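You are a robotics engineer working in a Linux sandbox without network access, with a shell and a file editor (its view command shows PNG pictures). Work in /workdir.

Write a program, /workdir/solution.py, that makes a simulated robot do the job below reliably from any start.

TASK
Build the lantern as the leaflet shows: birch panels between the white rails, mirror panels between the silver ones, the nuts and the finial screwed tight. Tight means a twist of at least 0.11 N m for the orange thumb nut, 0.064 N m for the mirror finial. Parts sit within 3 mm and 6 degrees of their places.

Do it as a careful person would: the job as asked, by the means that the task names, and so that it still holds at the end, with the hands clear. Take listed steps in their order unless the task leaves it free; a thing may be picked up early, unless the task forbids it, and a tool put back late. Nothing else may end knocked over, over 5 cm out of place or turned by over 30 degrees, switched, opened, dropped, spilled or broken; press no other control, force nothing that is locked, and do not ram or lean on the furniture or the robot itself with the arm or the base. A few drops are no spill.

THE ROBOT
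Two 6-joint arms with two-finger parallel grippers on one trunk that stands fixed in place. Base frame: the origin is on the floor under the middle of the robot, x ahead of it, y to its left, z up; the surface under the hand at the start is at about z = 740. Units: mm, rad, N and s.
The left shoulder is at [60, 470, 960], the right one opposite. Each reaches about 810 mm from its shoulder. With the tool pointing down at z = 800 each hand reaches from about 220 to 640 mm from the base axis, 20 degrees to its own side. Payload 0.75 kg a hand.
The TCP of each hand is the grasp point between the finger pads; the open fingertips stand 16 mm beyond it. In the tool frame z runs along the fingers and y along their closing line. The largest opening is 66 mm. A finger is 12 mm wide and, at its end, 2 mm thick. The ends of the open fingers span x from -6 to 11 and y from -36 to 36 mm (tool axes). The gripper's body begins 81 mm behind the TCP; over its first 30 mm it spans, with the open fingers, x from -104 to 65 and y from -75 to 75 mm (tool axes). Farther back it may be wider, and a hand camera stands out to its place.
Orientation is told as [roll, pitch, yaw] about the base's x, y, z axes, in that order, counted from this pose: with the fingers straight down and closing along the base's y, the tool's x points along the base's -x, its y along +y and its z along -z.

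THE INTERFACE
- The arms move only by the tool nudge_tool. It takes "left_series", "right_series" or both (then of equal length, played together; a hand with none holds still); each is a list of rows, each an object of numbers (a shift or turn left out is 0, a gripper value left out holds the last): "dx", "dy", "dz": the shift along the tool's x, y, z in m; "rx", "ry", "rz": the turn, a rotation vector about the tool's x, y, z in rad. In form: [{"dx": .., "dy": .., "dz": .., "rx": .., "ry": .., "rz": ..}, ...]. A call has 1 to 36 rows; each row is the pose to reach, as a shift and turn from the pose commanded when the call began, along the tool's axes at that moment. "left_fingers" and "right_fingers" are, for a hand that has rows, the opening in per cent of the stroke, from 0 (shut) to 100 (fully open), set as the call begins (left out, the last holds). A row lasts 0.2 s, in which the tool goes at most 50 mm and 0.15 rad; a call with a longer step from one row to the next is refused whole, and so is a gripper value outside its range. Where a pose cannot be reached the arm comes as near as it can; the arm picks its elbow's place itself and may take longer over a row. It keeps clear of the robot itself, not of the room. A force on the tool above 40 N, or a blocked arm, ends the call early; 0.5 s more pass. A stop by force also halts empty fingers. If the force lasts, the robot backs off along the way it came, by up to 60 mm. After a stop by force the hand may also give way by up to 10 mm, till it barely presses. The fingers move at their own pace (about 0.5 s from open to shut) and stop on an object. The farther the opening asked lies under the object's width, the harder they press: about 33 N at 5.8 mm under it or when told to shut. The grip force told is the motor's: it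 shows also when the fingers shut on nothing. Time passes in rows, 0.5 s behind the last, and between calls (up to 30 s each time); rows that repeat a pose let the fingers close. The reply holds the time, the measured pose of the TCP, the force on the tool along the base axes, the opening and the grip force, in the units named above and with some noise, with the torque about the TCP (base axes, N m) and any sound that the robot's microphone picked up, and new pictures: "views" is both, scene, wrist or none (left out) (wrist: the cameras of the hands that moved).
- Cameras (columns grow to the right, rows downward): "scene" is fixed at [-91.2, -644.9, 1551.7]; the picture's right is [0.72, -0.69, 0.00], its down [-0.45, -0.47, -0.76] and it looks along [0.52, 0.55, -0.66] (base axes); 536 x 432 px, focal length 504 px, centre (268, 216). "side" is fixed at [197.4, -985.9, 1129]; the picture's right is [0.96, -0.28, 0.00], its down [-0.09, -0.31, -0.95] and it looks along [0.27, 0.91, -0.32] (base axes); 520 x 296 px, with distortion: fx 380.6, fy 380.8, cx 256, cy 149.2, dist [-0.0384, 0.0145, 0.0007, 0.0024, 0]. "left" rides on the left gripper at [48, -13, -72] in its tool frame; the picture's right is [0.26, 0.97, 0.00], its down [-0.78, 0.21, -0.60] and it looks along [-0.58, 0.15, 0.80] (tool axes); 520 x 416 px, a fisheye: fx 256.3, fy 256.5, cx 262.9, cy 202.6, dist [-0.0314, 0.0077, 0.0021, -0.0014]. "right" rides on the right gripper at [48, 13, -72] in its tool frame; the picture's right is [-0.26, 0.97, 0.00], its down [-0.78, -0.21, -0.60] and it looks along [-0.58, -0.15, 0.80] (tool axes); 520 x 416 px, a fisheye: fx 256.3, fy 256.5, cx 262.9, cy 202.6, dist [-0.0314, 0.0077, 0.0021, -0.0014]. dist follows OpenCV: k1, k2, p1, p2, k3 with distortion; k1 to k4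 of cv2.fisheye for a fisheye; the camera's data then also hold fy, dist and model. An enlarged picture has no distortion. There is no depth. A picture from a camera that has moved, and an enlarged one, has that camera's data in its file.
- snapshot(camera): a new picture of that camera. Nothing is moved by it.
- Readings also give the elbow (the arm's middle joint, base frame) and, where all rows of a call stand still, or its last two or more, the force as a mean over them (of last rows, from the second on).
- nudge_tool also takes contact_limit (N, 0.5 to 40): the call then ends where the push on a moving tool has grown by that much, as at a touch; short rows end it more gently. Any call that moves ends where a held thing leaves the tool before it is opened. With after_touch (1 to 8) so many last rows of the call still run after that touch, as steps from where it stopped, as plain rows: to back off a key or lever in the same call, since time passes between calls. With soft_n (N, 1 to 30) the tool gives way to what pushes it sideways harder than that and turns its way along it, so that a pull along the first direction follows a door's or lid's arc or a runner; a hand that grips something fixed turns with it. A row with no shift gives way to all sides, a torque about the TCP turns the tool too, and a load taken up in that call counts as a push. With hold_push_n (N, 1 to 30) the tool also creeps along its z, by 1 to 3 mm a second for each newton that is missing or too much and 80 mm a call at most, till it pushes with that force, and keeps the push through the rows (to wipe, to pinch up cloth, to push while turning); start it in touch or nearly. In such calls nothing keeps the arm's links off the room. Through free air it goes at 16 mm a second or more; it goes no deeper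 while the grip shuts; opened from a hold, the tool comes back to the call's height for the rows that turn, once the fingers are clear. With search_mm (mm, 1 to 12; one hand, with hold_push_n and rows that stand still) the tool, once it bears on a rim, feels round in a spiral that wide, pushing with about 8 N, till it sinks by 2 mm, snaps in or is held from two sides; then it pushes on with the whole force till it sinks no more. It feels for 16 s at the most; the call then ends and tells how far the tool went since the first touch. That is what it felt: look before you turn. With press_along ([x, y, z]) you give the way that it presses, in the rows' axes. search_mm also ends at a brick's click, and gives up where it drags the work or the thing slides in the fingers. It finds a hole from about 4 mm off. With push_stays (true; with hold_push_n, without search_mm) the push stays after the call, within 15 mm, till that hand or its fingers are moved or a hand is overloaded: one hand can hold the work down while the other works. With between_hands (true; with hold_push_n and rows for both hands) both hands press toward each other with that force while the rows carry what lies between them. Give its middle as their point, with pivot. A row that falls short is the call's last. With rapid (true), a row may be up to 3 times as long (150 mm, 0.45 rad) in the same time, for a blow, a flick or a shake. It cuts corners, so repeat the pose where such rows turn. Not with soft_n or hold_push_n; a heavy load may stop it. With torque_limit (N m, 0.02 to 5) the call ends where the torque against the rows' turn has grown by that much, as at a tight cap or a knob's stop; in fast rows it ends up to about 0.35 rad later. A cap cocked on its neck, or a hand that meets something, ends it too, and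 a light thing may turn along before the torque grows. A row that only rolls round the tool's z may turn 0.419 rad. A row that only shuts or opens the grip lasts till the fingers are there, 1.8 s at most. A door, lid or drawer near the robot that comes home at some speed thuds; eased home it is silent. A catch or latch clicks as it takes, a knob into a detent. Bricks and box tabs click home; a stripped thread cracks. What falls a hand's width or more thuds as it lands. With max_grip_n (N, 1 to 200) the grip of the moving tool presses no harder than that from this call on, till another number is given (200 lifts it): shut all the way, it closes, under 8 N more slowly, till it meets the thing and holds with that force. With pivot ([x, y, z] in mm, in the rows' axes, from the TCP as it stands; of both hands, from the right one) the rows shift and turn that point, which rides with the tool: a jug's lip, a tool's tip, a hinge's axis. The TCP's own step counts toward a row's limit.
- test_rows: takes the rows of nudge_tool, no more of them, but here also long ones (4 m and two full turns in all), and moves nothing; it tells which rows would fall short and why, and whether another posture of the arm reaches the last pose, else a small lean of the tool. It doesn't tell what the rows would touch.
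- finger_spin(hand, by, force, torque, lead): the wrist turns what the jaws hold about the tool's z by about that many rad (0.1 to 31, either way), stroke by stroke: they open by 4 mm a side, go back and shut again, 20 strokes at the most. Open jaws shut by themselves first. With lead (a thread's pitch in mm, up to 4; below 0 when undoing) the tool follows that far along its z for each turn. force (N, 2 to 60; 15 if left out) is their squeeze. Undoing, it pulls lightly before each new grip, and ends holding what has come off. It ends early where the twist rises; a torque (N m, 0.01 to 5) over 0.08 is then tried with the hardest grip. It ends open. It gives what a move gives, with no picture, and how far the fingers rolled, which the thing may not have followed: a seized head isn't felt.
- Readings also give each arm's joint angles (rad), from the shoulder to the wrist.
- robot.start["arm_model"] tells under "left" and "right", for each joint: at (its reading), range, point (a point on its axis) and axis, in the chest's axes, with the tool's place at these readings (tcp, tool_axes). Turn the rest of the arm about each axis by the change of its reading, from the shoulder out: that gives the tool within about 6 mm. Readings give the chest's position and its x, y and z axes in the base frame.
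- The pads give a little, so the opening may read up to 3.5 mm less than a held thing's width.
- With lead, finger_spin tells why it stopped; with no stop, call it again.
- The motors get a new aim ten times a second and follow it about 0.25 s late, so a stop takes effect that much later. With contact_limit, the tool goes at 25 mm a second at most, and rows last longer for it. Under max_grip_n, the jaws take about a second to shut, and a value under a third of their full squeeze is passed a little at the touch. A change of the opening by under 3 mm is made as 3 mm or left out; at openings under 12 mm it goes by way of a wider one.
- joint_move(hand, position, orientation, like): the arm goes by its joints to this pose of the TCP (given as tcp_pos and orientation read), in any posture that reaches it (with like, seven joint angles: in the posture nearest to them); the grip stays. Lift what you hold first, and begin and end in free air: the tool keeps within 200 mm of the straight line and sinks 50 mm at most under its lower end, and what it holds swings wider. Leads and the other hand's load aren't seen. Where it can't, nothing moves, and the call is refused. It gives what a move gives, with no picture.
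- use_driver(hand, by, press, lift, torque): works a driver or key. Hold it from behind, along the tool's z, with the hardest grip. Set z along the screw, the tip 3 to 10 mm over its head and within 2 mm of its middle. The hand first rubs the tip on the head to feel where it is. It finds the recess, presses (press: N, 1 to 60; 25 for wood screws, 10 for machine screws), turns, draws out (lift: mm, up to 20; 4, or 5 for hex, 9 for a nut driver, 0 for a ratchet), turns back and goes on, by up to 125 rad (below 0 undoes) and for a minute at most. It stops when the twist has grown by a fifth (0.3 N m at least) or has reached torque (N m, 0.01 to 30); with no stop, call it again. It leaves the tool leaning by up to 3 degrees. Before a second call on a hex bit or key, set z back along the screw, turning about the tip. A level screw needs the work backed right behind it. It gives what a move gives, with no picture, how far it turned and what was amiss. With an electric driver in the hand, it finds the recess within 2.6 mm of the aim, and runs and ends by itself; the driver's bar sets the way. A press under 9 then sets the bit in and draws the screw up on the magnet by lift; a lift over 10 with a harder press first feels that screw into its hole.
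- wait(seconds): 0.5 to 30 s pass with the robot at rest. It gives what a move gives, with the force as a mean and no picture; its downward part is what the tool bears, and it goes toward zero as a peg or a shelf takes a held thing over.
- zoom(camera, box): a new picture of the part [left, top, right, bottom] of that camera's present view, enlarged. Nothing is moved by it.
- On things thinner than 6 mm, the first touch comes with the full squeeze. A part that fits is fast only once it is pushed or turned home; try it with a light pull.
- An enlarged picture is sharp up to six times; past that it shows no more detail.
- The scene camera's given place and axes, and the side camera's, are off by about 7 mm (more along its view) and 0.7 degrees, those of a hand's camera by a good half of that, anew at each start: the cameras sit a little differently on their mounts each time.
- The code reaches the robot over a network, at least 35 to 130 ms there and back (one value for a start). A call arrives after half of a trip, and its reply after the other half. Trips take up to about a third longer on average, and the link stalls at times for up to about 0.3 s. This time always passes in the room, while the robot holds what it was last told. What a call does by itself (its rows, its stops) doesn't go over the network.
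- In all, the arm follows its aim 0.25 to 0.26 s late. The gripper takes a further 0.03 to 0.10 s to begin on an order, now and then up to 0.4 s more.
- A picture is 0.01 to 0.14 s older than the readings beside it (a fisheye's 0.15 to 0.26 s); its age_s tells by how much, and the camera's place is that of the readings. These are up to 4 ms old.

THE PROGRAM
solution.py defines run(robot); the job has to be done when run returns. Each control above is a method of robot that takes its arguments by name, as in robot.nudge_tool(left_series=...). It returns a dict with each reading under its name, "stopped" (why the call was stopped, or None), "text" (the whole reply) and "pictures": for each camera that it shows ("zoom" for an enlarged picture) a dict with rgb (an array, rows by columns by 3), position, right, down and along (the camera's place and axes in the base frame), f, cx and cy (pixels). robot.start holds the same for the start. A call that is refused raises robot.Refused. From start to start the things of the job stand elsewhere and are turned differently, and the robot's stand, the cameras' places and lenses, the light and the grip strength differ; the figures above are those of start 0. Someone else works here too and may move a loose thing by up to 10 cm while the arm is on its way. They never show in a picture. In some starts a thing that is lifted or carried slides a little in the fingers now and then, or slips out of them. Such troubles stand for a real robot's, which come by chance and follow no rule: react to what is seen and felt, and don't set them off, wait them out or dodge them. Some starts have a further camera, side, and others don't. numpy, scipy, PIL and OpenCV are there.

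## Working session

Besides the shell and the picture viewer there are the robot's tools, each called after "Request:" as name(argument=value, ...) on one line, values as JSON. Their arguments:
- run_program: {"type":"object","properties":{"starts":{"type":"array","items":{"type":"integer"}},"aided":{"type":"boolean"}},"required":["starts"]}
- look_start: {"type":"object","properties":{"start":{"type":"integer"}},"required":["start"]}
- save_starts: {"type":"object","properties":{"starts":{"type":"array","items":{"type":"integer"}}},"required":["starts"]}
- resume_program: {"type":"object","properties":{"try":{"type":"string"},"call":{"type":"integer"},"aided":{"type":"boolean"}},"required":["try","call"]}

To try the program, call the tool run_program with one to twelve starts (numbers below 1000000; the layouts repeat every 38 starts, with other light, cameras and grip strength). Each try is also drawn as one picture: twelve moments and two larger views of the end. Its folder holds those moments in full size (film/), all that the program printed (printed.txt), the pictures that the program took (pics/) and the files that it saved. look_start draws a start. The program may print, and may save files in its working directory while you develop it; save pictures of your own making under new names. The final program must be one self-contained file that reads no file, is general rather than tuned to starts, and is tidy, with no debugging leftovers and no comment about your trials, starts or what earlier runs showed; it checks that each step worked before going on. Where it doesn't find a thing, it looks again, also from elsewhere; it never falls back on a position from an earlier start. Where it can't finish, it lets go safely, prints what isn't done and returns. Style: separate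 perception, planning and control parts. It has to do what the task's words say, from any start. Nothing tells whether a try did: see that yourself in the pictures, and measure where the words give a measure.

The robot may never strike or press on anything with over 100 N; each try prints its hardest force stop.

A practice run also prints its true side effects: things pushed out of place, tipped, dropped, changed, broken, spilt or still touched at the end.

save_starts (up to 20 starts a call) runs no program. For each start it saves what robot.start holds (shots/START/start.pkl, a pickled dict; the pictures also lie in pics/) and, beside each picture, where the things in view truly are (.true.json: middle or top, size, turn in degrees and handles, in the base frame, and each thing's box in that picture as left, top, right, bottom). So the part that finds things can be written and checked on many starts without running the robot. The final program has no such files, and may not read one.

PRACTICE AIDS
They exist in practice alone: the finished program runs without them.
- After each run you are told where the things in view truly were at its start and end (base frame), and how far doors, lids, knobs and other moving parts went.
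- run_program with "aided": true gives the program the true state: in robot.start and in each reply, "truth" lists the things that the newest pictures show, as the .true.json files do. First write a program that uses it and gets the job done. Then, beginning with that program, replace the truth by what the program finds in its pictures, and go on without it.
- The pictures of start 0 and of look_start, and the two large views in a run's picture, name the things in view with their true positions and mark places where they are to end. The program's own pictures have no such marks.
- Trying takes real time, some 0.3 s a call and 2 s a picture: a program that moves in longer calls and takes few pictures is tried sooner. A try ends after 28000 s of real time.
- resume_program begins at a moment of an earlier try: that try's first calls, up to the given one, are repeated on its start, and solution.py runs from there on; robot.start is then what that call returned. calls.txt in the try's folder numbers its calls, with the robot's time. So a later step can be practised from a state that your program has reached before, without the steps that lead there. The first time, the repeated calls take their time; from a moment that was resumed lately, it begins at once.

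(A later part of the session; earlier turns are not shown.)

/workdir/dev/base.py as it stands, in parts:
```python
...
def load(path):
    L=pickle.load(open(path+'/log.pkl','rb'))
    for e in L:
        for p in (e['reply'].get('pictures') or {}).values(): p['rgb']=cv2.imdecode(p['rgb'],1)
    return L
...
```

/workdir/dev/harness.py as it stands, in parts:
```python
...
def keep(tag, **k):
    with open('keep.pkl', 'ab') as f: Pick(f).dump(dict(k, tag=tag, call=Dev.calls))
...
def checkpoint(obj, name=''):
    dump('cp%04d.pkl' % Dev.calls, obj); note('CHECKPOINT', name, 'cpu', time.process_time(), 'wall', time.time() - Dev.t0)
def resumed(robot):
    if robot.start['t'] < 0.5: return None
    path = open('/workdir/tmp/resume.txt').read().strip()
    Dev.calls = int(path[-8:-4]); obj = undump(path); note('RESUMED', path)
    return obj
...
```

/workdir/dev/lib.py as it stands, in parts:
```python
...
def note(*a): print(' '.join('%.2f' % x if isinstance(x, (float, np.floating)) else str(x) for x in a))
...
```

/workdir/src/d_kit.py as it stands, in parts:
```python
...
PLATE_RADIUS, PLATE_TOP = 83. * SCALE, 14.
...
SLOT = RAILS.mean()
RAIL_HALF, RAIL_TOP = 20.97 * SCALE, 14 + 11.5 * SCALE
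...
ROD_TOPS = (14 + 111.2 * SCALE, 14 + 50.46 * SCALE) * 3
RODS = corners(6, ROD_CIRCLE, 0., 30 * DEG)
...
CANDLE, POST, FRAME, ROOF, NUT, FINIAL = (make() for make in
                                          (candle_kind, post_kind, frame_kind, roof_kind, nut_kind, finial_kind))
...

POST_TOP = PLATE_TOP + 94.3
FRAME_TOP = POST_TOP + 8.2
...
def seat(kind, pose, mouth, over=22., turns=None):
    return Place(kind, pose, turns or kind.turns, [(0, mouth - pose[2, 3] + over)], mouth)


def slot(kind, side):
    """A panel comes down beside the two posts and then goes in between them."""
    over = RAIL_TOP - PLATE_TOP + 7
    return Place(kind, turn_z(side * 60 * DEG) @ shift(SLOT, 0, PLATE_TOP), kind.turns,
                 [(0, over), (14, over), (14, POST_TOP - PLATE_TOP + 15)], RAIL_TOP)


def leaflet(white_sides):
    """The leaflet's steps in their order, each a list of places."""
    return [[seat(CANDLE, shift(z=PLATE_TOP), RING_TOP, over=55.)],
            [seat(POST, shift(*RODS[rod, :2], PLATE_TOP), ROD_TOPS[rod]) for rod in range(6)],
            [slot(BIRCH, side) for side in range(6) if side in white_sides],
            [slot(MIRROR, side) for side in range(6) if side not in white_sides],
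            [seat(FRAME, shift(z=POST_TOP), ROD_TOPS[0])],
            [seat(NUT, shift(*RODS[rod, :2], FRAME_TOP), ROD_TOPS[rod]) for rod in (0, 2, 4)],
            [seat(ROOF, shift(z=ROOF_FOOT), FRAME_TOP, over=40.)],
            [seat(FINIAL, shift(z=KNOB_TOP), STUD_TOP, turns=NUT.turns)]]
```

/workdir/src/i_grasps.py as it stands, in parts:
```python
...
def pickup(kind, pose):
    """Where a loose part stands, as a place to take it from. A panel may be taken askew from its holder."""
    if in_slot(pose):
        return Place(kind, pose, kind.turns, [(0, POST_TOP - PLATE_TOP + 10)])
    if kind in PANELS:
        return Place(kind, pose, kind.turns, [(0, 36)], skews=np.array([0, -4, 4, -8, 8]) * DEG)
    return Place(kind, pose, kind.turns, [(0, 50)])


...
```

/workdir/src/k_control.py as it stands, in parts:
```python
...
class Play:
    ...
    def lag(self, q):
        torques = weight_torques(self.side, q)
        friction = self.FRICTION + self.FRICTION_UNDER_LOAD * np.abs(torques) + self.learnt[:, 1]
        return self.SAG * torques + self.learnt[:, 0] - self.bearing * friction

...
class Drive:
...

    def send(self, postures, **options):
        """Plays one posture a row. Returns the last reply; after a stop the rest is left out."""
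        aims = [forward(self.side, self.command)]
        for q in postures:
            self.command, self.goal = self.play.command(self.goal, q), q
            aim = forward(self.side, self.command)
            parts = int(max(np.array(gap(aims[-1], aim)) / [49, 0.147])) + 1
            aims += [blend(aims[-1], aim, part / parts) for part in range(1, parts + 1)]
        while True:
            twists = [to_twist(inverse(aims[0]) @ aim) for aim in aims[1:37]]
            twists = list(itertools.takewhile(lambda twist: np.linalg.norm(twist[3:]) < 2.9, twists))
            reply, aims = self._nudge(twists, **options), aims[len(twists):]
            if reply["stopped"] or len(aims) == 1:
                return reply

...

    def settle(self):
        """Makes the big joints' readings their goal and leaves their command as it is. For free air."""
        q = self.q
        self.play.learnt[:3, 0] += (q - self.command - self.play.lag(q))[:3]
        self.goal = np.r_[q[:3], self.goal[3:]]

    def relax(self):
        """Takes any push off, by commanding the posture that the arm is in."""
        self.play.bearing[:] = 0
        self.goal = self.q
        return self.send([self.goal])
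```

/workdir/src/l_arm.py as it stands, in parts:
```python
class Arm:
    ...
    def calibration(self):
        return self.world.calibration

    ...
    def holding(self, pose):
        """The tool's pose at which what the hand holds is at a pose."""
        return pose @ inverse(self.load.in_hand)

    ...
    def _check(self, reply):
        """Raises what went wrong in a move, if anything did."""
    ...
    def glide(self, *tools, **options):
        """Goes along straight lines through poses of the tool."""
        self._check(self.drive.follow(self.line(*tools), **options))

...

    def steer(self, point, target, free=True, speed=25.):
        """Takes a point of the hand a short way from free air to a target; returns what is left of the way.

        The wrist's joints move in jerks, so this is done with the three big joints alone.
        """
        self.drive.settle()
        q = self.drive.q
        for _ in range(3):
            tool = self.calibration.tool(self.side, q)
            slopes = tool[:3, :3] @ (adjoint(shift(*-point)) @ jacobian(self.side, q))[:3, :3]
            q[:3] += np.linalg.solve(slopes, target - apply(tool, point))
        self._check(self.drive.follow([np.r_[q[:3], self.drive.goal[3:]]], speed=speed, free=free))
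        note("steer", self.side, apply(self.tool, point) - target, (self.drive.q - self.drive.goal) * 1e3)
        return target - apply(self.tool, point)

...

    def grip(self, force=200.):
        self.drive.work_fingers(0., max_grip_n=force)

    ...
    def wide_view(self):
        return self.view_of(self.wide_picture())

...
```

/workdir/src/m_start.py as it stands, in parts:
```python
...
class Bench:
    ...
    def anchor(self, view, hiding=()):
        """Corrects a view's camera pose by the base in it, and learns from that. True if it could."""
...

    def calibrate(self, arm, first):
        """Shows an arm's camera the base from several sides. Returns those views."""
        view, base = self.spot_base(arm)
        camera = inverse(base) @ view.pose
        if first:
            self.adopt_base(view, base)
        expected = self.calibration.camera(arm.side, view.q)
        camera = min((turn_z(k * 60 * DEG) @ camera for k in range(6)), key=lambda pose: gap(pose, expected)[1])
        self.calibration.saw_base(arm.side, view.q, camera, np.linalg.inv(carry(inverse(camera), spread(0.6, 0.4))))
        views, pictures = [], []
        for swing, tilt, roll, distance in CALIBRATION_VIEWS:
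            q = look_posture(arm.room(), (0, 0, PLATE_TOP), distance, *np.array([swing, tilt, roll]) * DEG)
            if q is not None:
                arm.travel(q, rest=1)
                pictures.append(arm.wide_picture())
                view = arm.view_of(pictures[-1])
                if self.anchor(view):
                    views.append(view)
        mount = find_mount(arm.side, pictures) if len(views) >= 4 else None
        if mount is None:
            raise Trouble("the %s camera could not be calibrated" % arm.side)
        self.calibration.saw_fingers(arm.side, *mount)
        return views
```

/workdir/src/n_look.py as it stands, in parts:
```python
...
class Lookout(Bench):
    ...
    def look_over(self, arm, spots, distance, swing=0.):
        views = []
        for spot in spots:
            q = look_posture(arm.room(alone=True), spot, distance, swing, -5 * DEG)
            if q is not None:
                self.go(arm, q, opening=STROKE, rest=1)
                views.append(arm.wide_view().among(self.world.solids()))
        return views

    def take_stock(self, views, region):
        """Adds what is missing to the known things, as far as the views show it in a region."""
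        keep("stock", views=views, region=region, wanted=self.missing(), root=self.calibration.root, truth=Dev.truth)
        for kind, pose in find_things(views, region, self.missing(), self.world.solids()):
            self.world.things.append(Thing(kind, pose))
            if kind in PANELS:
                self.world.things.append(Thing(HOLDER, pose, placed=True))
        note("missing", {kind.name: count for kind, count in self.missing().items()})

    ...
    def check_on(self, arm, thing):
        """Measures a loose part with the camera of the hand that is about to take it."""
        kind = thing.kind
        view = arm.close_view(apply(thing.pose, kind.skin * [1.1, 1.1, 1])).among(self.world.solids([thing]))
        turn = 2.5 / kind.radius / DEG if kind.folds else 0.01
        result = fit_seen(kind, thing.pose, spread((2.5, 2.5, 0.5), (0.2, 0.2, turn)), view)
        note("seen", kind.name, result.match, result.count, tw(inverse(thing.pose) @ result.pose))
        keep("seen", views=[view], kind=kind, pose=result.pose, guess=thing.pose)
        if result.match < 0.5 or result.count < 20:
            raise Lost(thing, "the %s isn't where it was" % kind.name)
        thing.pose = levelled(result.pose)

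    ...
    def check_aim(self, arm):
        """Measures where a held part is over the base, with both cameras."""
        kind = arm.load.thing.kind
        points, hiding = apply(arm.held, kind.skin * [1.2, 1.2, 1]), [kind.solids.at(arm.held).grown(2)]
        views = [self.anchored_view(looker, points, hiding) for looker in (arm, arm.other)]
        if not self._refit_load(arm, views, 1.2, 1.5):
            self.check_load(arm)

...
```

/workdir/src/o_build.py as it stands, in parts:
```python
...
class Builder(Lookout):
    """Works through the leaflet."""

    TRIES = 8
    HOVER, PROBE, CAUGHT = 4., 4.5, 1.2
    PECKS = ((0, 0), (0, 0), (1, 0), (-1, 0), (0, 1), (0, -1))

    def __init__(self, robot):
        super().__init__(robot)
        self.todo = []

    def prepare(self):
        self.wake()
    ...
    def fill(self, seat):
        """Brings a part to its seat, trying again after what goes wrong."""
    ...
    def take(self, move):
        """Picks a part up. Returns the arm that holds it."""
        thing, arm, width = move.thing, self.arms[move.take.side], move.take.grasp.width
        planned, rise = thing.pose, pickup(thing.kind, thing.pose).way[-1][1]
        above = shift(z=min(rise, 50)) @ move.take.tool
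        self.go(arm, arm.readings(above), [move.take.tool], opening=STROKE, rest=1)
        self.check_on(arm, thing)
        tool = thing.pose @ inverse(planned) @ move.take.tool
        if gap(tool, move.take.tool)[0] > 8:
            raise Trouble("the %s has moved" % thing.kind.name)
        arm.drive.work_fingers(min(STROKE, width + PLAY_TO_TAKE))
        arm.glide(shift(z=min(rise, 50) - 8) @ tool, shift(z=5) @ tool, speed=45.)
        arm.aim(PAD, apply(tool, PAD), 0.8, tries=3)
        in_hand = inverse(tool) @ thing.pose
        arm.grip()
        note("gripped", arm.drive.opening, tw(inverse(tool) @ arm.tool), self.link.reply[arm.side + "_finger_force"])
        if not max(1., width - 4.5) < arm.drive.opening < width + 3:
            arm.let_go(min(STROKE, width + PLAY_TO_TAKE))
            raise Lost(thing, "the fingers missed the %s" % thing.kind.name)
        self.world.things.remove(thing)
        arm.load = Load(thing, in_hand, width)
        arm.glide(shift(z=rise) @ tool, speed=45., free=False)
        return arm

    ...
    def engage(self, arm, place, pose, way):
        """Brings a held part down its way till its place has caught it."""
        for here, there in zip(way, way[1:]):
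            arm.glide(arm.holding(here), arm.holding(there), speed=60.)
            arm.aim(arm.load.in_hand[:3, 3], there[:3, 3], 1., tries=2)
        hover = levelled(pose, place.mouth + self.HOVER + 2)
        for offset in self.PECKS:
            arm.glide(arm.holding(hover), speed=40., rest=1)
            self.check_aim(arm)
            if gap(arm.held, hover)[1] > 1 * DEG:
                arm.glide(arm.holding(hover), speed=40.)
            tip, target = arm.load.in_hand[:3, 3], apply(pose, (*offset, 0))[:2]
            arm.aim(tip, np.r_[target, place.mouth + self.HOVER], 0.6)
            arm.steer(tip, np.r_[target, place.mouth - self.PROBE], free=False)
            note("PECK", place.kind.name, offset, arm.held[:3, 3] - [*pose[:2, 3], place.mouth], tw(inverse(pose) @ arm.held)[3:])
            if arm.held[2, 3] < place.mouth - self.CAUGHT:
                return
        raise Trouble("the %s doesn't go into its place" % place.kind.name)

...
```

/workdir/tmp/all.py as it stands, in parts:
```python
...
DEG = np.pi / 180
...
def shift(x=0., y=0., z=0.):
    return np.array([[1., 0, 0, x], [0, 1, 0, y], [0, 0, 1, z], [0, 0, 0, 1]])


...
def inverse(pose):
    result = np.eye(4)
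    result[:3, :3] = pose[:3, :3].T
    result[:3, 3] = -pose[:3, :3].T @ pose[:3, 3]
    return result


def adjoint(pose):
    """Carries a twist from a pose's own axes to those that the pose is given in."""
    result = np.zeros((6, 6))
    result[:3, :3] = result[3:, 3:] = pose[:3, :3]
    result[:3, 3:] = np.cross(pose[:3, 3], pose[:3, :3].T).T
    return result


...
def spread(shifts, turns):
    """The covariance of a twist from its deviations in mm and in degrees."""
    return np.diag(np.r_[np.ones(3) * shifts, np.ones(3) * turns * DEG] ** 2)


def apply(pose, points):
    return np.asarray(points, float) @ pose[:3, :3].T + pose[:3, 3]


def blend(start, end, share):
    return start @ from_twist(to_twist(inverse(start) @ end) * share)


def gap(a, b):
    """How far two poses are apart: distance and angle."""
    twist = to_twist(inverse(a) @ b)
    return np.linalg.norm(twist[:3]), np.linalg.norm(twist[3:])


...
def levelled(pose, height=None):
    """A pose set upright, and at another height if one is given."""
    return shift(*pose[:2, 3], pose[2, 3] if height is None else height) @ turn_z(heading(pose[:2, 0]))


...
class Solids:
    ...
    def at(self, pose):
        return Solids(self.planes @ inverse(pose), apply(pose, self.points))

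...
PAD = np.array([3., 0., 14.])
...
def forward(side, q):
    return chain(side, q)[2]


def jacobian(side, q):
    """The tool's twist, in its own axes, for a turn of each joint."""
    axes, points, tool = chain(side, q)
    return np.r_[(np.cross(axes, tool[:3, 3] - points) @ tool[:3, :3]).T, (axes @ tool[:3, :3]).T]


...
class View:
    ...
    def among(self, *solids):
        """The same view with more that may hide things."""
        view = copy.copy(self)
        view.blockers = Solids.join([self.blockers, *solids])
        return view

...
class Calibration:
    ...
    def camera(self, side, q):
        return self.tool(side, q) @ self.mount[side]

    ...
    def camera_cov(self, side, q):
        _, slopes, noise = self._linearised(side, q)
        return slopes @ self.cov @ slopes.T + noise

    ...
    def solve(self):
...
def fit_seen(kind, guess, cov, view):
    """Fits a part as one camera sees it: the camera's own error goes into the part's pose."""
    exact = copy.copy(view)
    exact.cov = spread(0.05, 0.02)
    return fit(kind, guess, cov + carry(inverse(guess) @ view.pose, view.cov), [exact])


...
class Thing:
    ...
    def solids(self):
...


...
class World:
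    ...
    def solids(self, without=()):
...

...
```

View /workdir/start0/pics/000_scene.png

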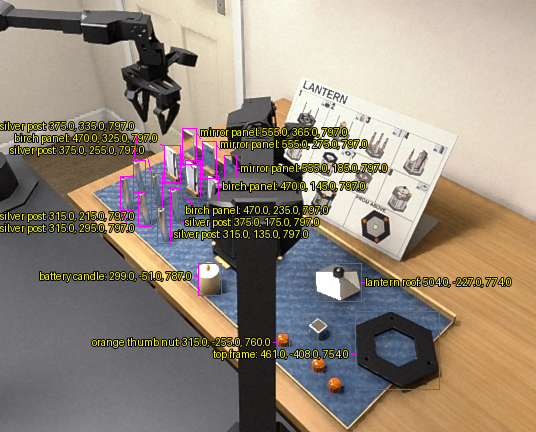

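```bash
cd /workdir && cp -r src src_v1 && python3 - <<'EOF'
import re
def sub(path, old, new, count=1):
    s=open(path).read()
    assert s.count(old)>=1, (path, old)
    open(path,'w').write(s.replace(old,new) if count==0 else s.replace(old,new,count))
# seat level
sub('src/d_kit.py','POST_TOP = PLATE_TOP + 94.3','FLOOR = 15.8\nPOST_TOP = FLOOR + 94.3')
sub('src/d_kit.py','over = RAIL_TOP - PLATE_TOP + 7','over = RAIL_TOP - FLOOR + 8')
sub('src/d_kit.py','shift(SLOT, 0, PLATE_TOP), kind.turns','shift(SLOT, 0, FLOOR), kind.turns')
sub('src/d_kit.py','(14, POST_TOP - PLATE_TOP + 15)','(14, POST_TOP - FLOOR + 15)')
sub('src/d_kit.py','seat(CANDLE, shift(z=PLATE_TOP)','seat(CANDLE, shift(z=FLOOR)')
sub('src/d_kit.py','shift(*RODS[rod, :2], PLATE_TOP), ROD_TOPS[rod])','shift(*RODS[rod, :2], FLOOR), ROD_TOPS[rod])')
sub('src/i_grasps.py','POST_TOP - PLATE_TOP + 10','POST_TOP - FLOOR + 10')
# survey
sub('src/n_look.py','''                views.append(arm.wide_view().among(self.world.solids()))
''','''                views.append(arm.wide_view())
                self.anchor(views[-1])
''')
sub('src/n_look.py','''        keep("stock",''','''        views = [self.renewed(view).among(self.world.solids()) for view in views]
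        keep("stock",''')
sub('src/m_start.py','''    def calibrate(self, arm, first):''','''    def renewed(self, view):
        """A view with its camera's pose as the calibration now has it."""
        pose = self.calibration.camera(view.side, view.q)
        view = copy.copy(view)
        view.blockers = view.blockers.at(pose @ inverse(view.pose))
        view.pose, view.cov = pose, self.calibration.camera_cov(view.side, view.q)
        return view

    def calibrate(self, arm, first):''')
sub('src/n_look.py','''        turn = 2.5 / kind.radius / DEG if kind.folds else 0.01
        result = fit_seen(kind, thing.pose, spread((2.5, 2.5, 0.5), (0.2, 0.2, turn)), view)''','''        turn = 3 / kind.radius / DEG if kind.folds else 0.01
        result = fit_seen(kind, thing.pose, spread((3, 3, 0.5), (0.2, 0.2, turn)), view)''')
# drive
s=open('src/k_control.py').read()
a=s.index('    def send(self'); b=s.index('        while True:\n            twists')
s=s[:a]+'''    def send(self, postures, **options):
        """Plays one posture a row. Returns the last reply; after a stop the rest is left out."""
        commands = [self.play.command(*pair) for pair in zip([self.goal, *postures], postures)]
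        self.goal = postures[-1]
        return self._command(commands, **options)

    def _command(self, commands, **options):
        aims, self.command = [forward(self.side, self.command)], commands[-1]
        for command in commands:
            aim = forward(self.side, command)
            parts = int(max(np.array(gap(aims[-1], aim)) / [49, 0.147])) + 1
            aims += [blend(aims[-1], aim, part / parts) for part in range(1, parts + 1)]
'''+s[b:]
a=s.index('    def settle(self'); b=s.index('    def relax(self')
s=s[:a]+'''    def trim(self, step, rows=1):
        """Turns some joints by a small step from where they are, and lets the others rest.

        A joint that has stuck harder than expected gets its step on top of its last command.
        """
        self.goal, self.play.bearing = self.q + step, np.sign(step)
        expected, further = self.goal - self.play.lag(self.goal), self.command + step
        end = np.where(step * (further - expected) > 0, further, expected)
        start = np.where(step == 0, end, self.command + np.sign(step) * np.maximum(abs(end - self.command) - abs(step), 0))
        return self._command(list(np.linspace(start, end, rows + 1)[1:]))

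'''+s[b:]
open('src/k_control.py','w').write(s)
s=open('src/l_arm.py').read()
a=s.index('    def steer(self'); b=s.index('    def grip(self')
s=s[:a]+'''    def _step_to(self, point, target):
        """The turns of the three big joints that take a point of the hand to a target."""
        q, step = self.drive.q, np.zeros(6)
        for _ in range(3):
            tool = self.calibration.tool(self.side, q + step)
            slopes = tool[:3, :3] @ (adjoint(shift(*-point)) @ jacobian(self.side, q + step))[:3, :3]
            step[:3] += np.linalg.solve(slopes, target - apply(tool, point))
        return step, slopes

    def aim(self, point, target, hover, tolerance, tries=6):
        """Sets a point of the hand over a target, so that the shoulder alone can take it there.

        Only the shoulder moves without jerks, and the wrist's joints are the worst.
        """
        for _ in range(tries):
            step, slopes = self._step_to(point, target)
            sideways = slopes[:2] - np.outer(slopes[:2, 1], slopes[2] / slopes[2, 1])
            misses = np.linalg.norm(sideways, axis=0) * np.abs(step[:3])
            height = slopes[2, 1] * -step[1]
            note("aim", self.side, misses * np.sign(step[:3]), height)
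            step[:3] *= misses > np.array([0.7, np.inf, 1.]) * tolerance
            if abs(height - hover) > hover / 2:
                step[1] = (hover - height) / slopes[2, 1]
            if not step.any():
                break
            self._check(self.drive.trim(step))

    def dip(self, point, height):
        """Takes a point of the hand to a height with the shoulder alone."""
        here = apply(self.tool, point)
        rate = self._step_to(point, here)[1][2, 1]
        step = np.array([0, (height - here[2]) / rate, 0, 0, 0, 0])
        self._check(self.drive.trim(step, rows=1 + int(abs(height - here[2]) / 4)))

'''+s[b:]
open('src/l_arm.py','w').write(s)
sub('src/o_build.py','''        arm.glide(shift(z=min(rise, 50) - 8) @ tool, shift(z=5) @ tool, speed=45.)
        arm.aim(PAD, apply(tool, PAD), 0.8, tries=3)
''','''        arm.glide(shift(z=min(rise, 50) - 8) @ tool, shift(z=self.HOVER) @ tool, speed=45.)
        arm.aim(PAD, apply(tool, PAD), self.HOVER, 0.8, tries=3)
        arm.dip(PAD, apply(tool, PAD)[2])
''')
sub('src/o_build.py','HOVER, PROBE, CAUGHT = 4., 4.5, 1.2','HOVER, PROBE, CAUGHT = 7., 5.5, 1.5')
s=open('src/o_build.py').read()
a=s.index('        for here, there in zip(way, way[1:]):'); b=s.index('            note("PECK"')
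s=s[:a]+'''        for here, there in zip(way, way[1:]):
            arm.glide(arm.holding(here), arm.holding(there), speed=60.)
        hover = levelled(pose, place.mouth + self.HOVER + 1)
        for offset in self.PECKS:
            arm.glide(arm.holding(hover), speed=40., rest=1)
            self.check_aim(arm)
            if gap(arm.held, hover)[1] > 1 * DEG or gap(arm.held, hover)[0] > 3:
                arm.glide(arm.holding(hover), speed=40.)
            tip = arm.load.in_hand[:3, 3]
            arm.aim(tip, np.r_[apply(pose, (*offset, 0))[:2], place.mouth + 0.5], self.HOVER, 0.5)
            arm.dip(tip, place.mouth - self.PROBE)
'''+s[b:]
open('src/o_build.py','w').write(s)
EOF
cat > dev/e9.py <<'EOF'
def main(robot):
    b = resumed(robot)
    if b is None: b = Builder(robot); b.prepare()
    while b.todo and b.todo[0].kind is not NUT:
        b.fill(b.todo[0]); b.todo.pop(0)
    checkpoint(b, 'end')
EOF
./build.sh e9; sed -n '/def engage/,/def release/p' src/o_build.py
```

```text
    def engage(self, arm, place, pose, way):
        """Brings a held part down its way till its place has caught it."""
        for here, there in zip(way, way[1:]):
            arm.glide(arm.holding(here), arm.holding(there), speed=60.)
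        hover = levelled(pose, place.mouth + self.HOVER + 1)
        for offset in self.PECKS:
            arm.glide(arm.holding(hover), speed=40., rest=1)
            self.check_aim(arm)
            if gap(arm.held, hover)[1] > 1 * DEG or gap(arm.held, hover)[0] > 3:
                arm.glide(arm.holding(hover), speed=40.)
            tip = arm.load.in_hand[:3, 3]
            arm.aim(tip, np.r_[apply(pose, (*offset, 0))[:2], place.mouth + 0.5], self.HOVER, 0.5)
            arm.dip(tip, place.mouth - self.PROBE)
            note("PECK", place.kind.name, offset, arm.held[:3, 3] - [*pose[:2, 3], place.mouth], tw(inverse(pose) @ arm.held)[3:])
            if arm.held[2, 3] < place.mouth - self.CAUGHT:
                return
        raise Trouble("the %s doesn't go into its place" % place.kind.name)

    def lower(self, arm, pose):
        """Lowers a held part, stage by stage, till it is pressed lightly on its seat."""
        end = pose[2, 3] - 3
        while True:
            height = max(end, arm.held[2, 3] - 28)
            arm.glide(arm.holding(levelled(pose, height)), speed=35., free=False)
            note("lower", height, arm.held[:3, 3] - pose[:3, 3], tw(inverse(pose) @ arm.held)[3:], self.link.reply[arm.side + "_force"])
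            if height == end or arm.held[2, 3] > height + 8:
                return

    def release(self, arm, place):
```

Request:
run_program(starts=[38,40,41,45,47,52])

```text
start 38: the program ran to its end; ended at 606 s after 523 calls; force stops 0; side effects: none; picture: runs/013_start38/film.png
truly, at the start (base frame, mm): battery candle middle [299.0, -51.0, 787.0], turned 45.0 degrees; silver post middle [315.0, 135.0, 797.0], turned -90.0 degrees; birch panel middle [470.0, 145.0, 797.0], turned -90.0 degrees; silver post middle [315.0, 215.0, 797.0], turned -90.0 degrees; mirror panel middle [555.0, 185.0, 797.0], turned -90.0 degrees; silver post middle [315.0, 295.0, 797.0], turned -90.0 degrees; birch panel middle [470.0, 235.0, 797.0], turned -90.0 degrees; silver post middle [375.0, 175.0, 797.0], turned -90.0 degrees; mirror panel middle [555.0, 275.0, 797.0], turned -90.0 degrees; silver post middle [375.0, 255.0, 797.0], turned -90.0 degrees; birch panel middle [470.0, 325.0, 797.0], turned -90.0 degrees; silver post middle [375.0, 335.0, 797.0], turned -90.0 degrees; mirror panel middle [555.0, 365.0, 797.0], turned -90.0 degrees; top frame middle [461.0, -408.0, 754.0], turned 103.0 degrees; lantern roof middle [504.0, -227.0, 774.0], turned -132.0 degrees; orange thumb nut middle [315.0, -255.0, 760.0], turned -90.0 degrees
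truly, at the end (base frame, mm): battery candle middle [441.0, -15.0, 803.0], turned 32.0 degrees; silver post middle [498.0, -47.0, 813.0], turned -109.0 degrees; birch panel middle [470.0, 145.0, 797.0], turned -90.0 degrees; silver post middle [384.0, 17.0, 813.0], turned -92.0 degrees; mirror panel middle [555.0, 185.0, 797.0], turned -90.0 degrees; silver post middle [385.0, -49.0, 813.0], turned 94.0 degrees; birch panel middle [470.0, 35.0, 813.0], turned 151.0 degrees; silver post middle [497.0, 18.0, 813.0], turned -142.0 degrees; mirror panel middle [555.0, 275.0, 797.0], turned -90.0 degrees; silver post middle [439.0, 50.0, 813.0], turned -154.0 degrees; birch panel middle [470.0, 325.0, 797.0], turned -90.0 degrees; silver post middle [442.0, -80.0, 813.0], turned 90.0 degrees; mirror panel middle [555.0, 365.0, 797.0], turned -90.0 degrees; top frame middle [461.0, -408.0, 754.0], turned 103.0 degrees; lantern roof middle [504.0, -227.0, 774.0], turned -132.0 degrees; orange thumb nut middle [315.0, -255.0, 760.0], turned -90.0 degrees
Traceback (most recent call last):
  File "solution.py", line 2145, in run
    try: main(robot)
         ~~~~^^^^^^^
  File "solution.py", line 2154, in main
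    b.fill(b.todo[0]); b.todo.pop(0)
    ~~~~~~^^^^^^^^^^^
  File "solution.py", line 1947, in fill
    raise Trouble("the %s could not be put in its place" % seat.kind.name)
<run_path>.Trouble: the birch panel could not be put in its place

start 40: the program ran to its end; ended at 617 s after 523 calls; force stops 0; side effects: none; picture: runs/013_start40/film.png
truly, at the start (base frame, mm): battery candle middle [456.0, -163.0, 787.0], turned 77.0 degrees; silver post middle [365.0, 135.0, 797.0], turned -90.0 degrees; birch panel middle [520.0, 145.0, 797.0], turned -90.0 degrees; silver post middle [365.0, 215.0, 797.0], turned -90.0 degrees; mirror panel middle [605.0, 185.0, 797.0], turned -90.0 degrees; silver post middle [365.0, 295.0, 797.0], turned -90.0 degrees; birch panel middle [520.0, 235.0, 797.0], turned -90.0 degrees; silver post middle [425.0, 175.0, 797.0], turned -90.0 degrees; mirror panel middle [605.0, 275.0, 797.0], turned -90.0 degrees; silver post middle [425.0, 255.0, 797.0], turned -90.0 degrees; birch panel middle [520.0, 325.0, 797.0], turned -90.0 degrees; silver post middle [425.0, 335.0, 797.0], turned -90.0 degrees; mirror panel middle [605.0, 365.0, 797.0], turned -90.0 degrees; top frame middle [565.0, -422.0, 754.0], turned 99.0 degrees; lantern roof middle [578.0, -230.0, 774.0], turned -32.0 degrees; orange thumb nut middle [365.0, -255.0, 760.0], turned -90.0 degrees
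truly, at the end (base frame, mm): battery candle middle [491.0, -15.0, 803.0], turned 77.0 degrees; silver post middle [548.0, 18.0, 813.0], turned 82.0 degrees; birch panel middle [520.0, 34.0, 813.0], turned -30.0 degrees; silver post middle [435.0, 18.0, 813.0], turned -135.0 degrees; mirror panel middle [605.0, 185.0, 797.0], turned -90.0 degrees; silver post middle [435.0, -47.0, 813.0], turned 95.0 degrees; birch panel middle [520.0, 235.0, 797.0], turned -90.0 degrees; silver post middle [548.0, -47.0, 813.0], turned -99.0 degrees; mirror panel middle [605.0, 275.0, 797.0], turned -90.0 degrees; silver post middle [491.0, 50.0, 813.0], turned -141.0 degrees; birch panel middle [547.0, -14.0, 813.0], turned -90.0 degrees; silver post middle [491.0, -80.0, 813.0], turned 104.0 degrees; mirror panel middle [605.0, 365.0, 797.0], turned -90.0 degrees; top frame middle [565.0, -422.0, 754.0], turned 99.0 degrees; lantern roof middle [578.0, -230.0, 774.0], turned -32.0 degrees; orange thumb nut middle [365.0, -255.0, 760.0], turned -90.0 degrees
Traceback (most recent call last):
  File "solution.py", line 2145, in run
    try: main(robot)
         ~~~~^^^^^^^
  File "solution.py", line 2154, in main
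    b.fill(b.todo[0]); b.todo.pop(0)
    ~~~~~~^^^^^^^^^^^
  File "solution.py", line 1947, in fill
    raise Trouble("the %s could not be put in its place" % seat.kind.name)
<run_path>.Trouble: the birch panel could not be put in its place

start 41: the program ran to its end; ended at 775 s after 607 calls; force stops 0; side effects: none; picture: runs/013_start41/film.png
truly, at the start (base frame, mm): battery candle middle [290.0, 61.0, 787.0], turned 87.0 degrees; silver post middle [315.0, 285.0, 797.0], turned -90.0 degrees; birch panel middle [470.0, 295.0, 797.0], turned -90.0 degrees; silver post middle [315.0, 365.0, 797.0], turned -90.0 degrees; mirror panel middle [555.0, 335.0, 797.0], turned -90.0 degrees; silver post middle [315.0, 445.0, 797.0], turned -90.0 degrees; birch panel middle [470.0, 385.0, 797.0], turned -90.0 degrees; silver post middle [375.0, 325.0, 797.0], turned -90.0 degrees; mirror panel middle [555.0, 425.0, 797.0], turned -90.0 degrees; silver post middle [375.0, 405.0, 797.0], turned -90.0 degrees; birch panel middle [470.0, 475.0, 797.0], turned -90.0 degrees; silver post middle [375.0, 485.0, 797.0], turned -90.0 degrees; mirror panel middle [555.0, 515.0, 797.0], turned -90.0 degrees; top frame middle [447.0, -302.0, 754.0], turned 131.0 degrees; lantern roof middle [453.0, -14.0, 774.0], turned -7.0 degrees; orange thumb nut middle [315.0, -105.0, 760.0], turned -90.0 degrees
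truly, at the end (base frame, mm): battery candle middle [440.0, 134.0, 803.0], turned 86.0 degrees; silver post middle [441.0, 200.0, 813.0], turned -143.0 degrees; birch panel middle [496.0, 135.0, 813.0], turned -91.0 degrees; silver post middle [383.0, 103.0, 813.0], turned -173.0 degrees; mirror panel middle [468.0, 86.0, 813.0], turned -151.0 degrees; silver post middle [384.0, 168.0, 813.0], turned 159.0 degrees; birch panel middle [411.0, 86.0, 813.0], turned -31.0 degrees; silver post middle [496.0, 101.0, 813.0], turned -137.0 degrees; mirror panel middle [383.0, 136.0, 813.0], turned 89.0 degrees; silver post middle [497.0, 166.0, 813.0], turned -143.0 degrees; birch panel middle [412.0, 184.0, 813.0], turned -151.0 degrees; silver post middle [439.0, 70.0, 813.0], turned 172.0 degrees; mirror panel middle [468.0, 183.0, 813.0], turned 149.0 degrees; top frame middle [447.0, -302.0, 754.0], turned 131.0 degrees; lantern roof middle [453.0, -14.0, 774.0], turned -7.0 degrees; orange thumb nut middle [315.0, -105.0, 760.0], turned -90.0 degrees
Traceback (most recent call last):
  File "solution.py", line 2145, in run
    try: main(robot)
         ~~~~^^^^^^^
  File "solution.py", line 2154, in main
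    b.fill(b.todo[0]); b.todo.pop(0)
    ~~~~~~^^^^^^^^^^^
  File "solution.py", line 1947, in fill
    raise Trouble("the %s could not be put in its place" % seat.kind.name)
<run_path>.Trouble: the frame could not be put in its place

start 45: the program ran to its end; ended at 838 s after 733 calls; force stops 0; side effects: none; picture: runs/013_start45/film.png
truly, at the start (base frame, mm): battery candle middle [283.0, 80.0, 787.0], turned -21.0 degrees; silver post middle [315.0, 235.0, 797.0], turned -90.0 degrees; birch panel middle [470.0, 245.0, 797.0], turned -90.0 degrees; silver post middle [315.0, 315.0, 797.0], turned -90.0 degrees; mirror panel middle [555.0, 285.0, 797.0], turned -90.0 degrees; silver post middle [315.0, 395.0, 797.0], turned -90.0 degrees; birch panel middle [470.0, 335.0, 797.0], turned -90.0 degrees; silver post middle [375.0, 275.0, 797.0], turned -90.0 degrees; mirror panel middle [555.0, 375.0, 797.0], turned -90.0 degrees; silver post middle [375.0, 355.0, 797.0], turned -90.0 degrees; birch panel middle [470.0, 425.0, 797.0], turned -90.0 degrees; silver post middle [375.0, 435.0, 797.0], turned -90.0 degrees; mirror panel middle [555.0, 465.0, 797.0], turned -90.0 degrees; top frame middle [468.0, -326.0, 754.0], turned -86.0 degrees; lantern roof middle [491.0, -151.0, 774.0], turned -10.0 degrees; orange thumb nut middle [307.0, -148.0, 760.0], turned 77.0 degrees
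truly, at the end (base frame, mm): battery candle middle [440.0, 84.0, 803.0], turned -15.0 degrees; silver post middle [439.0, 150.0, 813.0], turned -86.0 degrees; birch panel middle [496.0, 84.0, 813.0], turned -90.0 degrees; silver post middle [383.0, 117.0, 813.0], turned -67.0 degrees; mirror panel middle [470.0, 132.0, 813.0], turned -29.0 degrees; silver post middle [384.0, 51.0, 813.0], turned -82.0 degrees; birch panel middle [412.0, 133.0, 813.0], turned 31.0 degrees; silver post middle [496.0, 118.0, 813.0], turned -97.0 degrees; mirror panel middle [467.0, 35.0, 813.0], turned -149.0 degrees; silver post middle [497.0, 53.0, 813.0], turned -71.0 degrees; birch panel middle [413.0, 35.0, 813.0], turned -30.0 degrees; silver post middle [441.0, 19.0, 813.0], turned -82.0 degrees; mirror panel middle [384.0, 83.0, 813.0], turned -90.0 degrees; top frame middle [440.0, 85.0, 865.0], turned 151.0 degrees; lantern roof middle [491.0, -151.0, 774.0], turned -10.0 degrees; orange thumb nut middle [307.0, -148.0, 760.0], turned 77.0 degrees

start 47: the program ran to its end; ended at 2052 s after 1410 calls; force stops 0; side effects: none; picture: runs/013_start47/film.png
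truly, at the start (base frame, mm): battery candle middle [336.0, -138.0, 787.0], turned -45.0 degrees; silver post middle [265.0, 185.0, 797.0], turned -90.0 degrees; birch panel middle [420.0, 195.0, 797.0], turned -90.0 degrees; silver post middle [265.0, 265.0, 797.0], turned -90.0 degrees; mirror panel middle [505.0, 235.0, 797.0], turned -90.0 degrees; silver post middle [265.0, 345.0, 797.0], turned -90.0 degrees; birch panel middle [420.0, 285.0, 797.0], turned -90.0 degrees; silver post middle [325.0, 225.0, 797.0], turned -90.0 degrees; mirror panel middle [505.0, 325.0, 797.0], turned -90.0 degrees; silver post middle [325.0, 305.0, 797.0], turned -90.0 degrees; birch panel middle [420.0, 375.0, 797.0], turned -90.0 degrees; silver post middle [325.0, 385.0, 797.0], turned -90.0 degrees; mirror panel middle [505.0, 415.0, 797.0], turned -90.0 degrees; top frame middle [455.0, -286.0, 754.0], turned -90.0 degrees; lantern roof middle [450.0, -130.0, 774.0], turned -90.0 degrees; orange thumb nut middle [283.0, -208.0, 760.0], turned -66.0 degrees
truly, at the end (base frame, mm): battery candle middle [390.0, 34.0, 803.0], turned -136.0 degrees; silver post middle [447.0, 3.0, 813.0], turned 31.0 degrees; birch panel middle [446.0, 34.0, 813.0], turned -90.0 degrees; silver post middle [391.0, -31.0, 813.0], turned 116.0 degrees; mirror panel middle [418.0, 83.0, 813.0], turned -29.0 degrees; silver post middle [334.0, 1.0, 813.0], turned 168.0 degrees; birch panel middle [362.0, 83.0, 813.0], turned 31.0 degrees; silver post middle [446.0, 67.0, 813.0], turned -98.0 degrees; mirror panel middle [416.0, -3.0, 813.0], turned -149.0 degrees; silver post middle [389.0, 100.0, 813.0], turned -115.0 degrees; birch panel middle [380.0, -1.0, 813.0], turned -56.0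 degrees; silver post middle [333.0, 66.0, 813.0], turned 86.0 degrees; mirror panel middle [349.0, 38.0, 813.0], turned -88.0 degrees; top frame middle [453.0, -132.0, 771.0], turned 18.0 degrees; lantern roof middle [449.0, -130.0, 774.0], turned -91.0 degrees; orange thumb nut middle [283.0, -208.0, 760.0], turned -66.0 degrees
Traceback (most recent call last):
  File "solution.py", line 2145, in run
    try: main(robot)
         ~~~~^^^^^^^
  File "solution.py", line 2154, in main
    b.fill(b.todo[0]); b.todo.pop(0)
    ~~~~~~^^^^^^^^^^^
  File "solution.py", line 1947, in fill
    raise Trouble("the %s could not be put in its place" % seat.kind.name)
<run_path>.Trouble: the frame could not be put in its place

start 52: the program ran to its end; ended at 1077 s after 919 calls; force stops 0; side effects: hl panel2 is still touched; picture: runs/013_start52/film.png
truly, at the start (base frame, mm): battery candle middle [430.0, -266.0, 787.0], turned 43.0 degrees; silver post middle [365.0, 85.0, 797.0], turned -90.0 degrees; birch panel middle [520.0, 95.0, 797.0], turned -90.0 degrees; silver post middle [365.0, 165.0, 797.0], turned -90.0 degrees; mirror panel middle [605.0, 135.0, 797.0], turned -90.0 degrees; silver post middle [365.0, 245.0, 797.0], turned -90.0 degrees; birch panel middle [520.0, 185.0, 797.0], turned -90.0 degrees; silver post middle [425.0, 125.0, 797.0], turned -90.0 degrees; mirror panel middle [605.0, 225.0, 797.0], turned -90.0 degrees; silver post middle [425.0, 205.0, 797.0], turned -90.0 degrees; birch panel middle [520.0, 275.0, 797.0], turned -90.0 degrees; silver post middle [425.0, 285.0, 797.0], turned -90.0 degrees; mirror panel middle [605.0, 315.0, 797.0], turned -90.0 degrees; top frame middle [512.0, -446.0, 754.0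], turned -90.0 degrees; lantern roof middle [583.0, -235.0, 774.0], turned -20.0 degrees; orange thumb nut middle [365.0, -305.0, 760.0], turned -90.0 degrees
truly, at the end (base frame, mm): battery candle middle [492.0, -64.0, 803.0], turned 43.0 degrees; silver post middle [548.0, -97.0, 813.0], turned -113.0 degrees; birch panel middle [548.0, -65.0, 813.0], turned -90.0 degrees; silver post middle [436.0, -31.0, 813.0], turned -68.0 degrees; mirror panel middle [605.0, 135.0, 797.0], turned -90.0 degrees; silver post middle [435.0, -97.0, 813.0], turned 99.0 degrees; birch panel middle [529.0, -5.0, 941.0], turned -25.0 degrees; silver post middle [492.0, -129.0, 813.0], turned -34.0 degrees; mirror panel middle [605.0, 225.0, 797.0], turned -90.0 degrees; silver post middle [491.0, 1.0, 813.0], turned 126.0 degrees; birch panel middle [519.0, -15.0, 813.0], turned -30.0 degrees; silver post middle [548.0, -31.0, 813.0], turned 14.0 degrees; mirror panel middle [605.0, 315.0, 797.0], turned -90.0 degrees; top frame middle [512.0, -446.0, 754.0], turned -90.0 degrees; lantern roof middle [583.0, -235.0, 774.0], turned -20.0 degrees; orange thumb nut middle [365.0, -305.0, 760.0], turned -90.0 degrees
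Traceback (most recent call last):
  File "solution.py", line 2145, in run
    try: main(robot)
         ~~~~^^^^^^^
  File "solution.py", line 2154, in main
    b.fill(b.todo[0]); b.todo.pop(0)
    ~~~~~~^^^^^^^^^^^
  File "solution.py", line 1947, in fill
    raise Trouble("the %s could not be put in its place" % seat.kind.name)
<run_path>.Trouble: the birch panel could not be put in its place
```

```bash
cd /workdir; for s in 38 40 41 45 47 52; do echo "== $s"; grep -E "TROUBLE|PLAN|missing|TEXT" runs/013_start$s/log.txt | cut -c1-130 | grep -v "PLAN post\|PLAN candle" | head -32; done
```

```text
== 38
  63   95.6 missing {}
 344  432.4 PLAN birch panel left 2.99 30.00 True [ 28.2  -48.84  15.8 ]
 354  447.7 TROUBLE no place for the birch panel as it is held
 384  478.6 PLAN birch panel left 2.84 30.00 True [ 28.2  -48.84  15.8 ]
 392  489.6 TROUBLE no place for the birch panel as it is held
 420  514.4 PLAN birch panel left 2.84 30.00 True [ 28.2  -48.84  15.8 ]
 430  526.7 TROUBLE no place for the birch panel as it is held
 459  550.8 PLAN birch panel left 2.84 30.00 True [ 28.2  -48.84  15.8 ]
 466  561.2 TROUBLE no place for the birch panel as it is held
== 40
  63   96.3 missing {}
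 316  416.7 PLAN birch panel left 5.29 50.00 True [ 28.2  -48.84  15.8 ]
 345  450.7 PLAN birch panel left 2.16 20.00 True [28.2  48.84 15.8 ]
 354  462.0 TROUBLE no place for the birch panel as it is held
 378  487.5 PLAN birch panel left 2.54 20.00 True [28.2  48.84 15.8 ]
 386  499.3 TROUBLE no place for the birch panel as it is held
 424  529.6 PLAN birch panel left 2.54 20.00 True [28.2  48.84 15.8 ]
 433  541.6 TROUBLE no place for the birch panel as it is held
 462  565.2 PLAN birch panel left 2.54 20.00 True [28.2  48.84 15.8 ]
 469  575.6 TROUBLE no place for the birch panel as it is held
== 41
  67  102.8 missing {}
 290  369.9 PLAN birch panel left 0.54 10.00 True [ 28.2  -48.84  15.8 ]
 324  402.9 PLAN birch panel left 0.40 10.00 True [-56.4   0.   15.8]
 356  435.2 PLAN birch panel left 0.61 10.00 True [28.2  48.84 15.8 ]
 385  468.3 PLAN mirror panel left 0.82 10.00 True [-28.2  -48.84  15.8 ]
 414  501.9 PLAN mirror panel left 0.35 10.00 True [56.4  0.  15.8]
 447  544.2 PLAN mirror panel left 0.55 10.00 True [-28.2   48.84  15.8 ]
 495  592.9 PLAN frame right 2.05 40.00 True [  0.    0.  110.1]
 497  600.8 TROUBLE the frame isn't where it was
 509  616.8 missing {}
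 509  616.8 PLAN frame right 2.05 40.00 True [  0.    0.  110.1]
 511  623.8 TROUBLE the frame isn't where it was
 523  639.6 missing {}
 523  639.6 PLAN frame right 2.05 40.00 True [  0.    0.  110.1]
 525  646.5 TROUBLE the frame isn't where it was
 537  662.0 missing {}
 537  662.0 PLAN frame right 2.05 40.00 True [  0.    0.  110.1]
 539  669.0 TROUBLE the frame isn't where it was
 551  685.0 missing {}
 551  685.0 PLAN frame right 2.05 40.00 True [  0.    0.  110.1]
 553  691.9 TROUBLE the frame isn't where it was
 565  707.5 missing {}
 565  707.5 PLAN frame right 2.05 40.00 True [  0.    0.  110.1]
 567  714.5 TROUBLE the frame isn't where it was
 579  730.2 missing {}
 579  730.2 PLAN frame right 2.05 40.00 True [  0.    0.  110.1]
 581  737.2 TROUBLE the frame isn't where it was
 593  752.8 missing {}
 593  752.8 PLAN frame right 2.05 40.00 True [  0.    0.  110.1]
 595  759.6 TROUBLE the frame isn't where it was
 607  775.2 missing {}
== 45
  63   98.4 missing {'finial': 1}
  88  155.5 missing {}
 227  304.3 TROUBLE the post doesn't go into its place
 399  475.2 PLAN birch panel left 0.85 20.00 True [ 28.2  -48.84  15.8 ]
 454  523.5 PLAN birch panel left 0.62 10.00 True [28.2  48.84 15.8 ]
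 514  575.0 PLAN birch panel left 0.43 10.00 True [-56.4   0.   15.8]
 544  609.0 PLAN mirror panel left 0.35 10.00 True [56.4  0.  15.8]
 579  644.9 PLAN mirror panel left 2.97 30.00 True [-28.2  -48.84  15.8 ]
 589  657.7 TROUBLE no place for the mirror panel as it is held
 615  687.0 PLAN mirror panel right 2.12 30.00 True [-28.2  -48.84  15.8 ]
 654  738.5 PLAN mirror panel left 0.51 10.00 True [-28.2   48.84  15.8 ]
 687  777.0 PLAN frame right 1.14 30.00 True [  0.    0.  110.1]
== 47
  63  100.7 missing {}
 328  431.1 PLAN birch panel left 0.83 20.00 True [ 28.2  -48.84  15.8 ]
 363  471.6 PLAN birch panel left 0.62 10.00 True [28.2  48.84 15.8 ]
 399  516.1 PLAN birch panel left 0.62 10.00 True [-56.4   0.   15.8]
 449  572.5 PLAN mirror panel left 0.37 10.00 True [56.4  0.  15.8]
 480  607.7 PLAN mirror panel left 1.11 10.00 False [-28.2   48.84  15.8 ]
 515  650.0 PLAN mirror panel right 0.63 20.00 True [-28.2  -48.84  15.8 ]
 613  749.6 PLAN mirror panel left 0.50 10.00 True [-28.2   48.84  15.8 ]
 703  836.0 TROUBLE the mirror panel doesn't go into its place
 733  865.2 PLAN frame right 0.55 10.00 True [  0.    0.  110.1]
 745  894.9 TEXT nudge_tool stopped in row 15 (right hand): the held thing left the tool; the commanded pose is now the measured o
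 745  894.9 TROUBLE the frame slipped out of the fingers
 758  907.3 missing {'frame': 1}
 784  943.5 missing {'frame': 1}
 810  988.8 missing {'frame': 1}
 836 1033.4 missing {'frame': 1}
 862 1079.2 missing {'frame': 1}
 888 1123.7 missing {'frame': 1}
 914 1168.6 missing {'frame': 1}
 914 1168.6 TROUBLE no way to bring the frame to its place
 944 1217.1 missing {'frame': 1}
 970 1261.3 missing {'frame': 1}
 996 1305.3 missing {'frame': 1}
 996 1305.3 TROUBLE no way to bring the frame to its place
1026 1354.1 missing {'frame': 1}
1052 1397.1 missing {'frame': 1}
1078 1442.1 missing {'frame': 1}
1078 1442.1 TROUBLE no way to bring the frame to its place
1108 1493.7 missing {'frame': 1}
1134 1539.8 missing {'frame': 1}
1160 1586.8 missing {'frame': 1}
1160 1586.8 TROUBLE no way to bring the frame to its place
== 52
  63   99.2 missing {}
 348  456.4 PLAN birch panel left 5.43 30.00 False [-28.2   48.84  15.8 ]
 385  501.1 PLAN birch panel right 2.76 30.00 True [ 28.2  -48.84  15.8 ]
 448  565.8 PLAN birch panel left 4.77 50.00 True [-56.4   0.   15.8]
 456  579.3 TROUBLE no place for the birch panel as it is held
 481  603.6 TROUBLE the birch panel can't be made out in the hand
 497  619.8 TROUBLE the birch panel can't be made out in the hand
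 556  669.3 TEXT nudge_tool stopped in row 1 (left hand): the held thing left the tool; the commanded pose is now the measured one
 556  669.3 TROUBLE the birch panel slipped out of the fingers
 570  685.9 missing {'birch panel': 1}
 595  718.9 missing {'birch panel': 1}
 621  769.6 missing {'birch panel': 1}
 646  820.7 missing {'birch panel': 1}
 646  820.7 PLAN birch panel left 4.77 50.00 True [-56.4   0.   15.8]
 656  856.4 TROUBLE no place for the birch panel as it is held
 743  931.8 TROUBLE the birch panel doesn't go into its place
 829 1001.6 TROUBLE the birch panel doesn't go into its place
 915 1071.5 TROUBLE the birch panel doesn't go into its place
```

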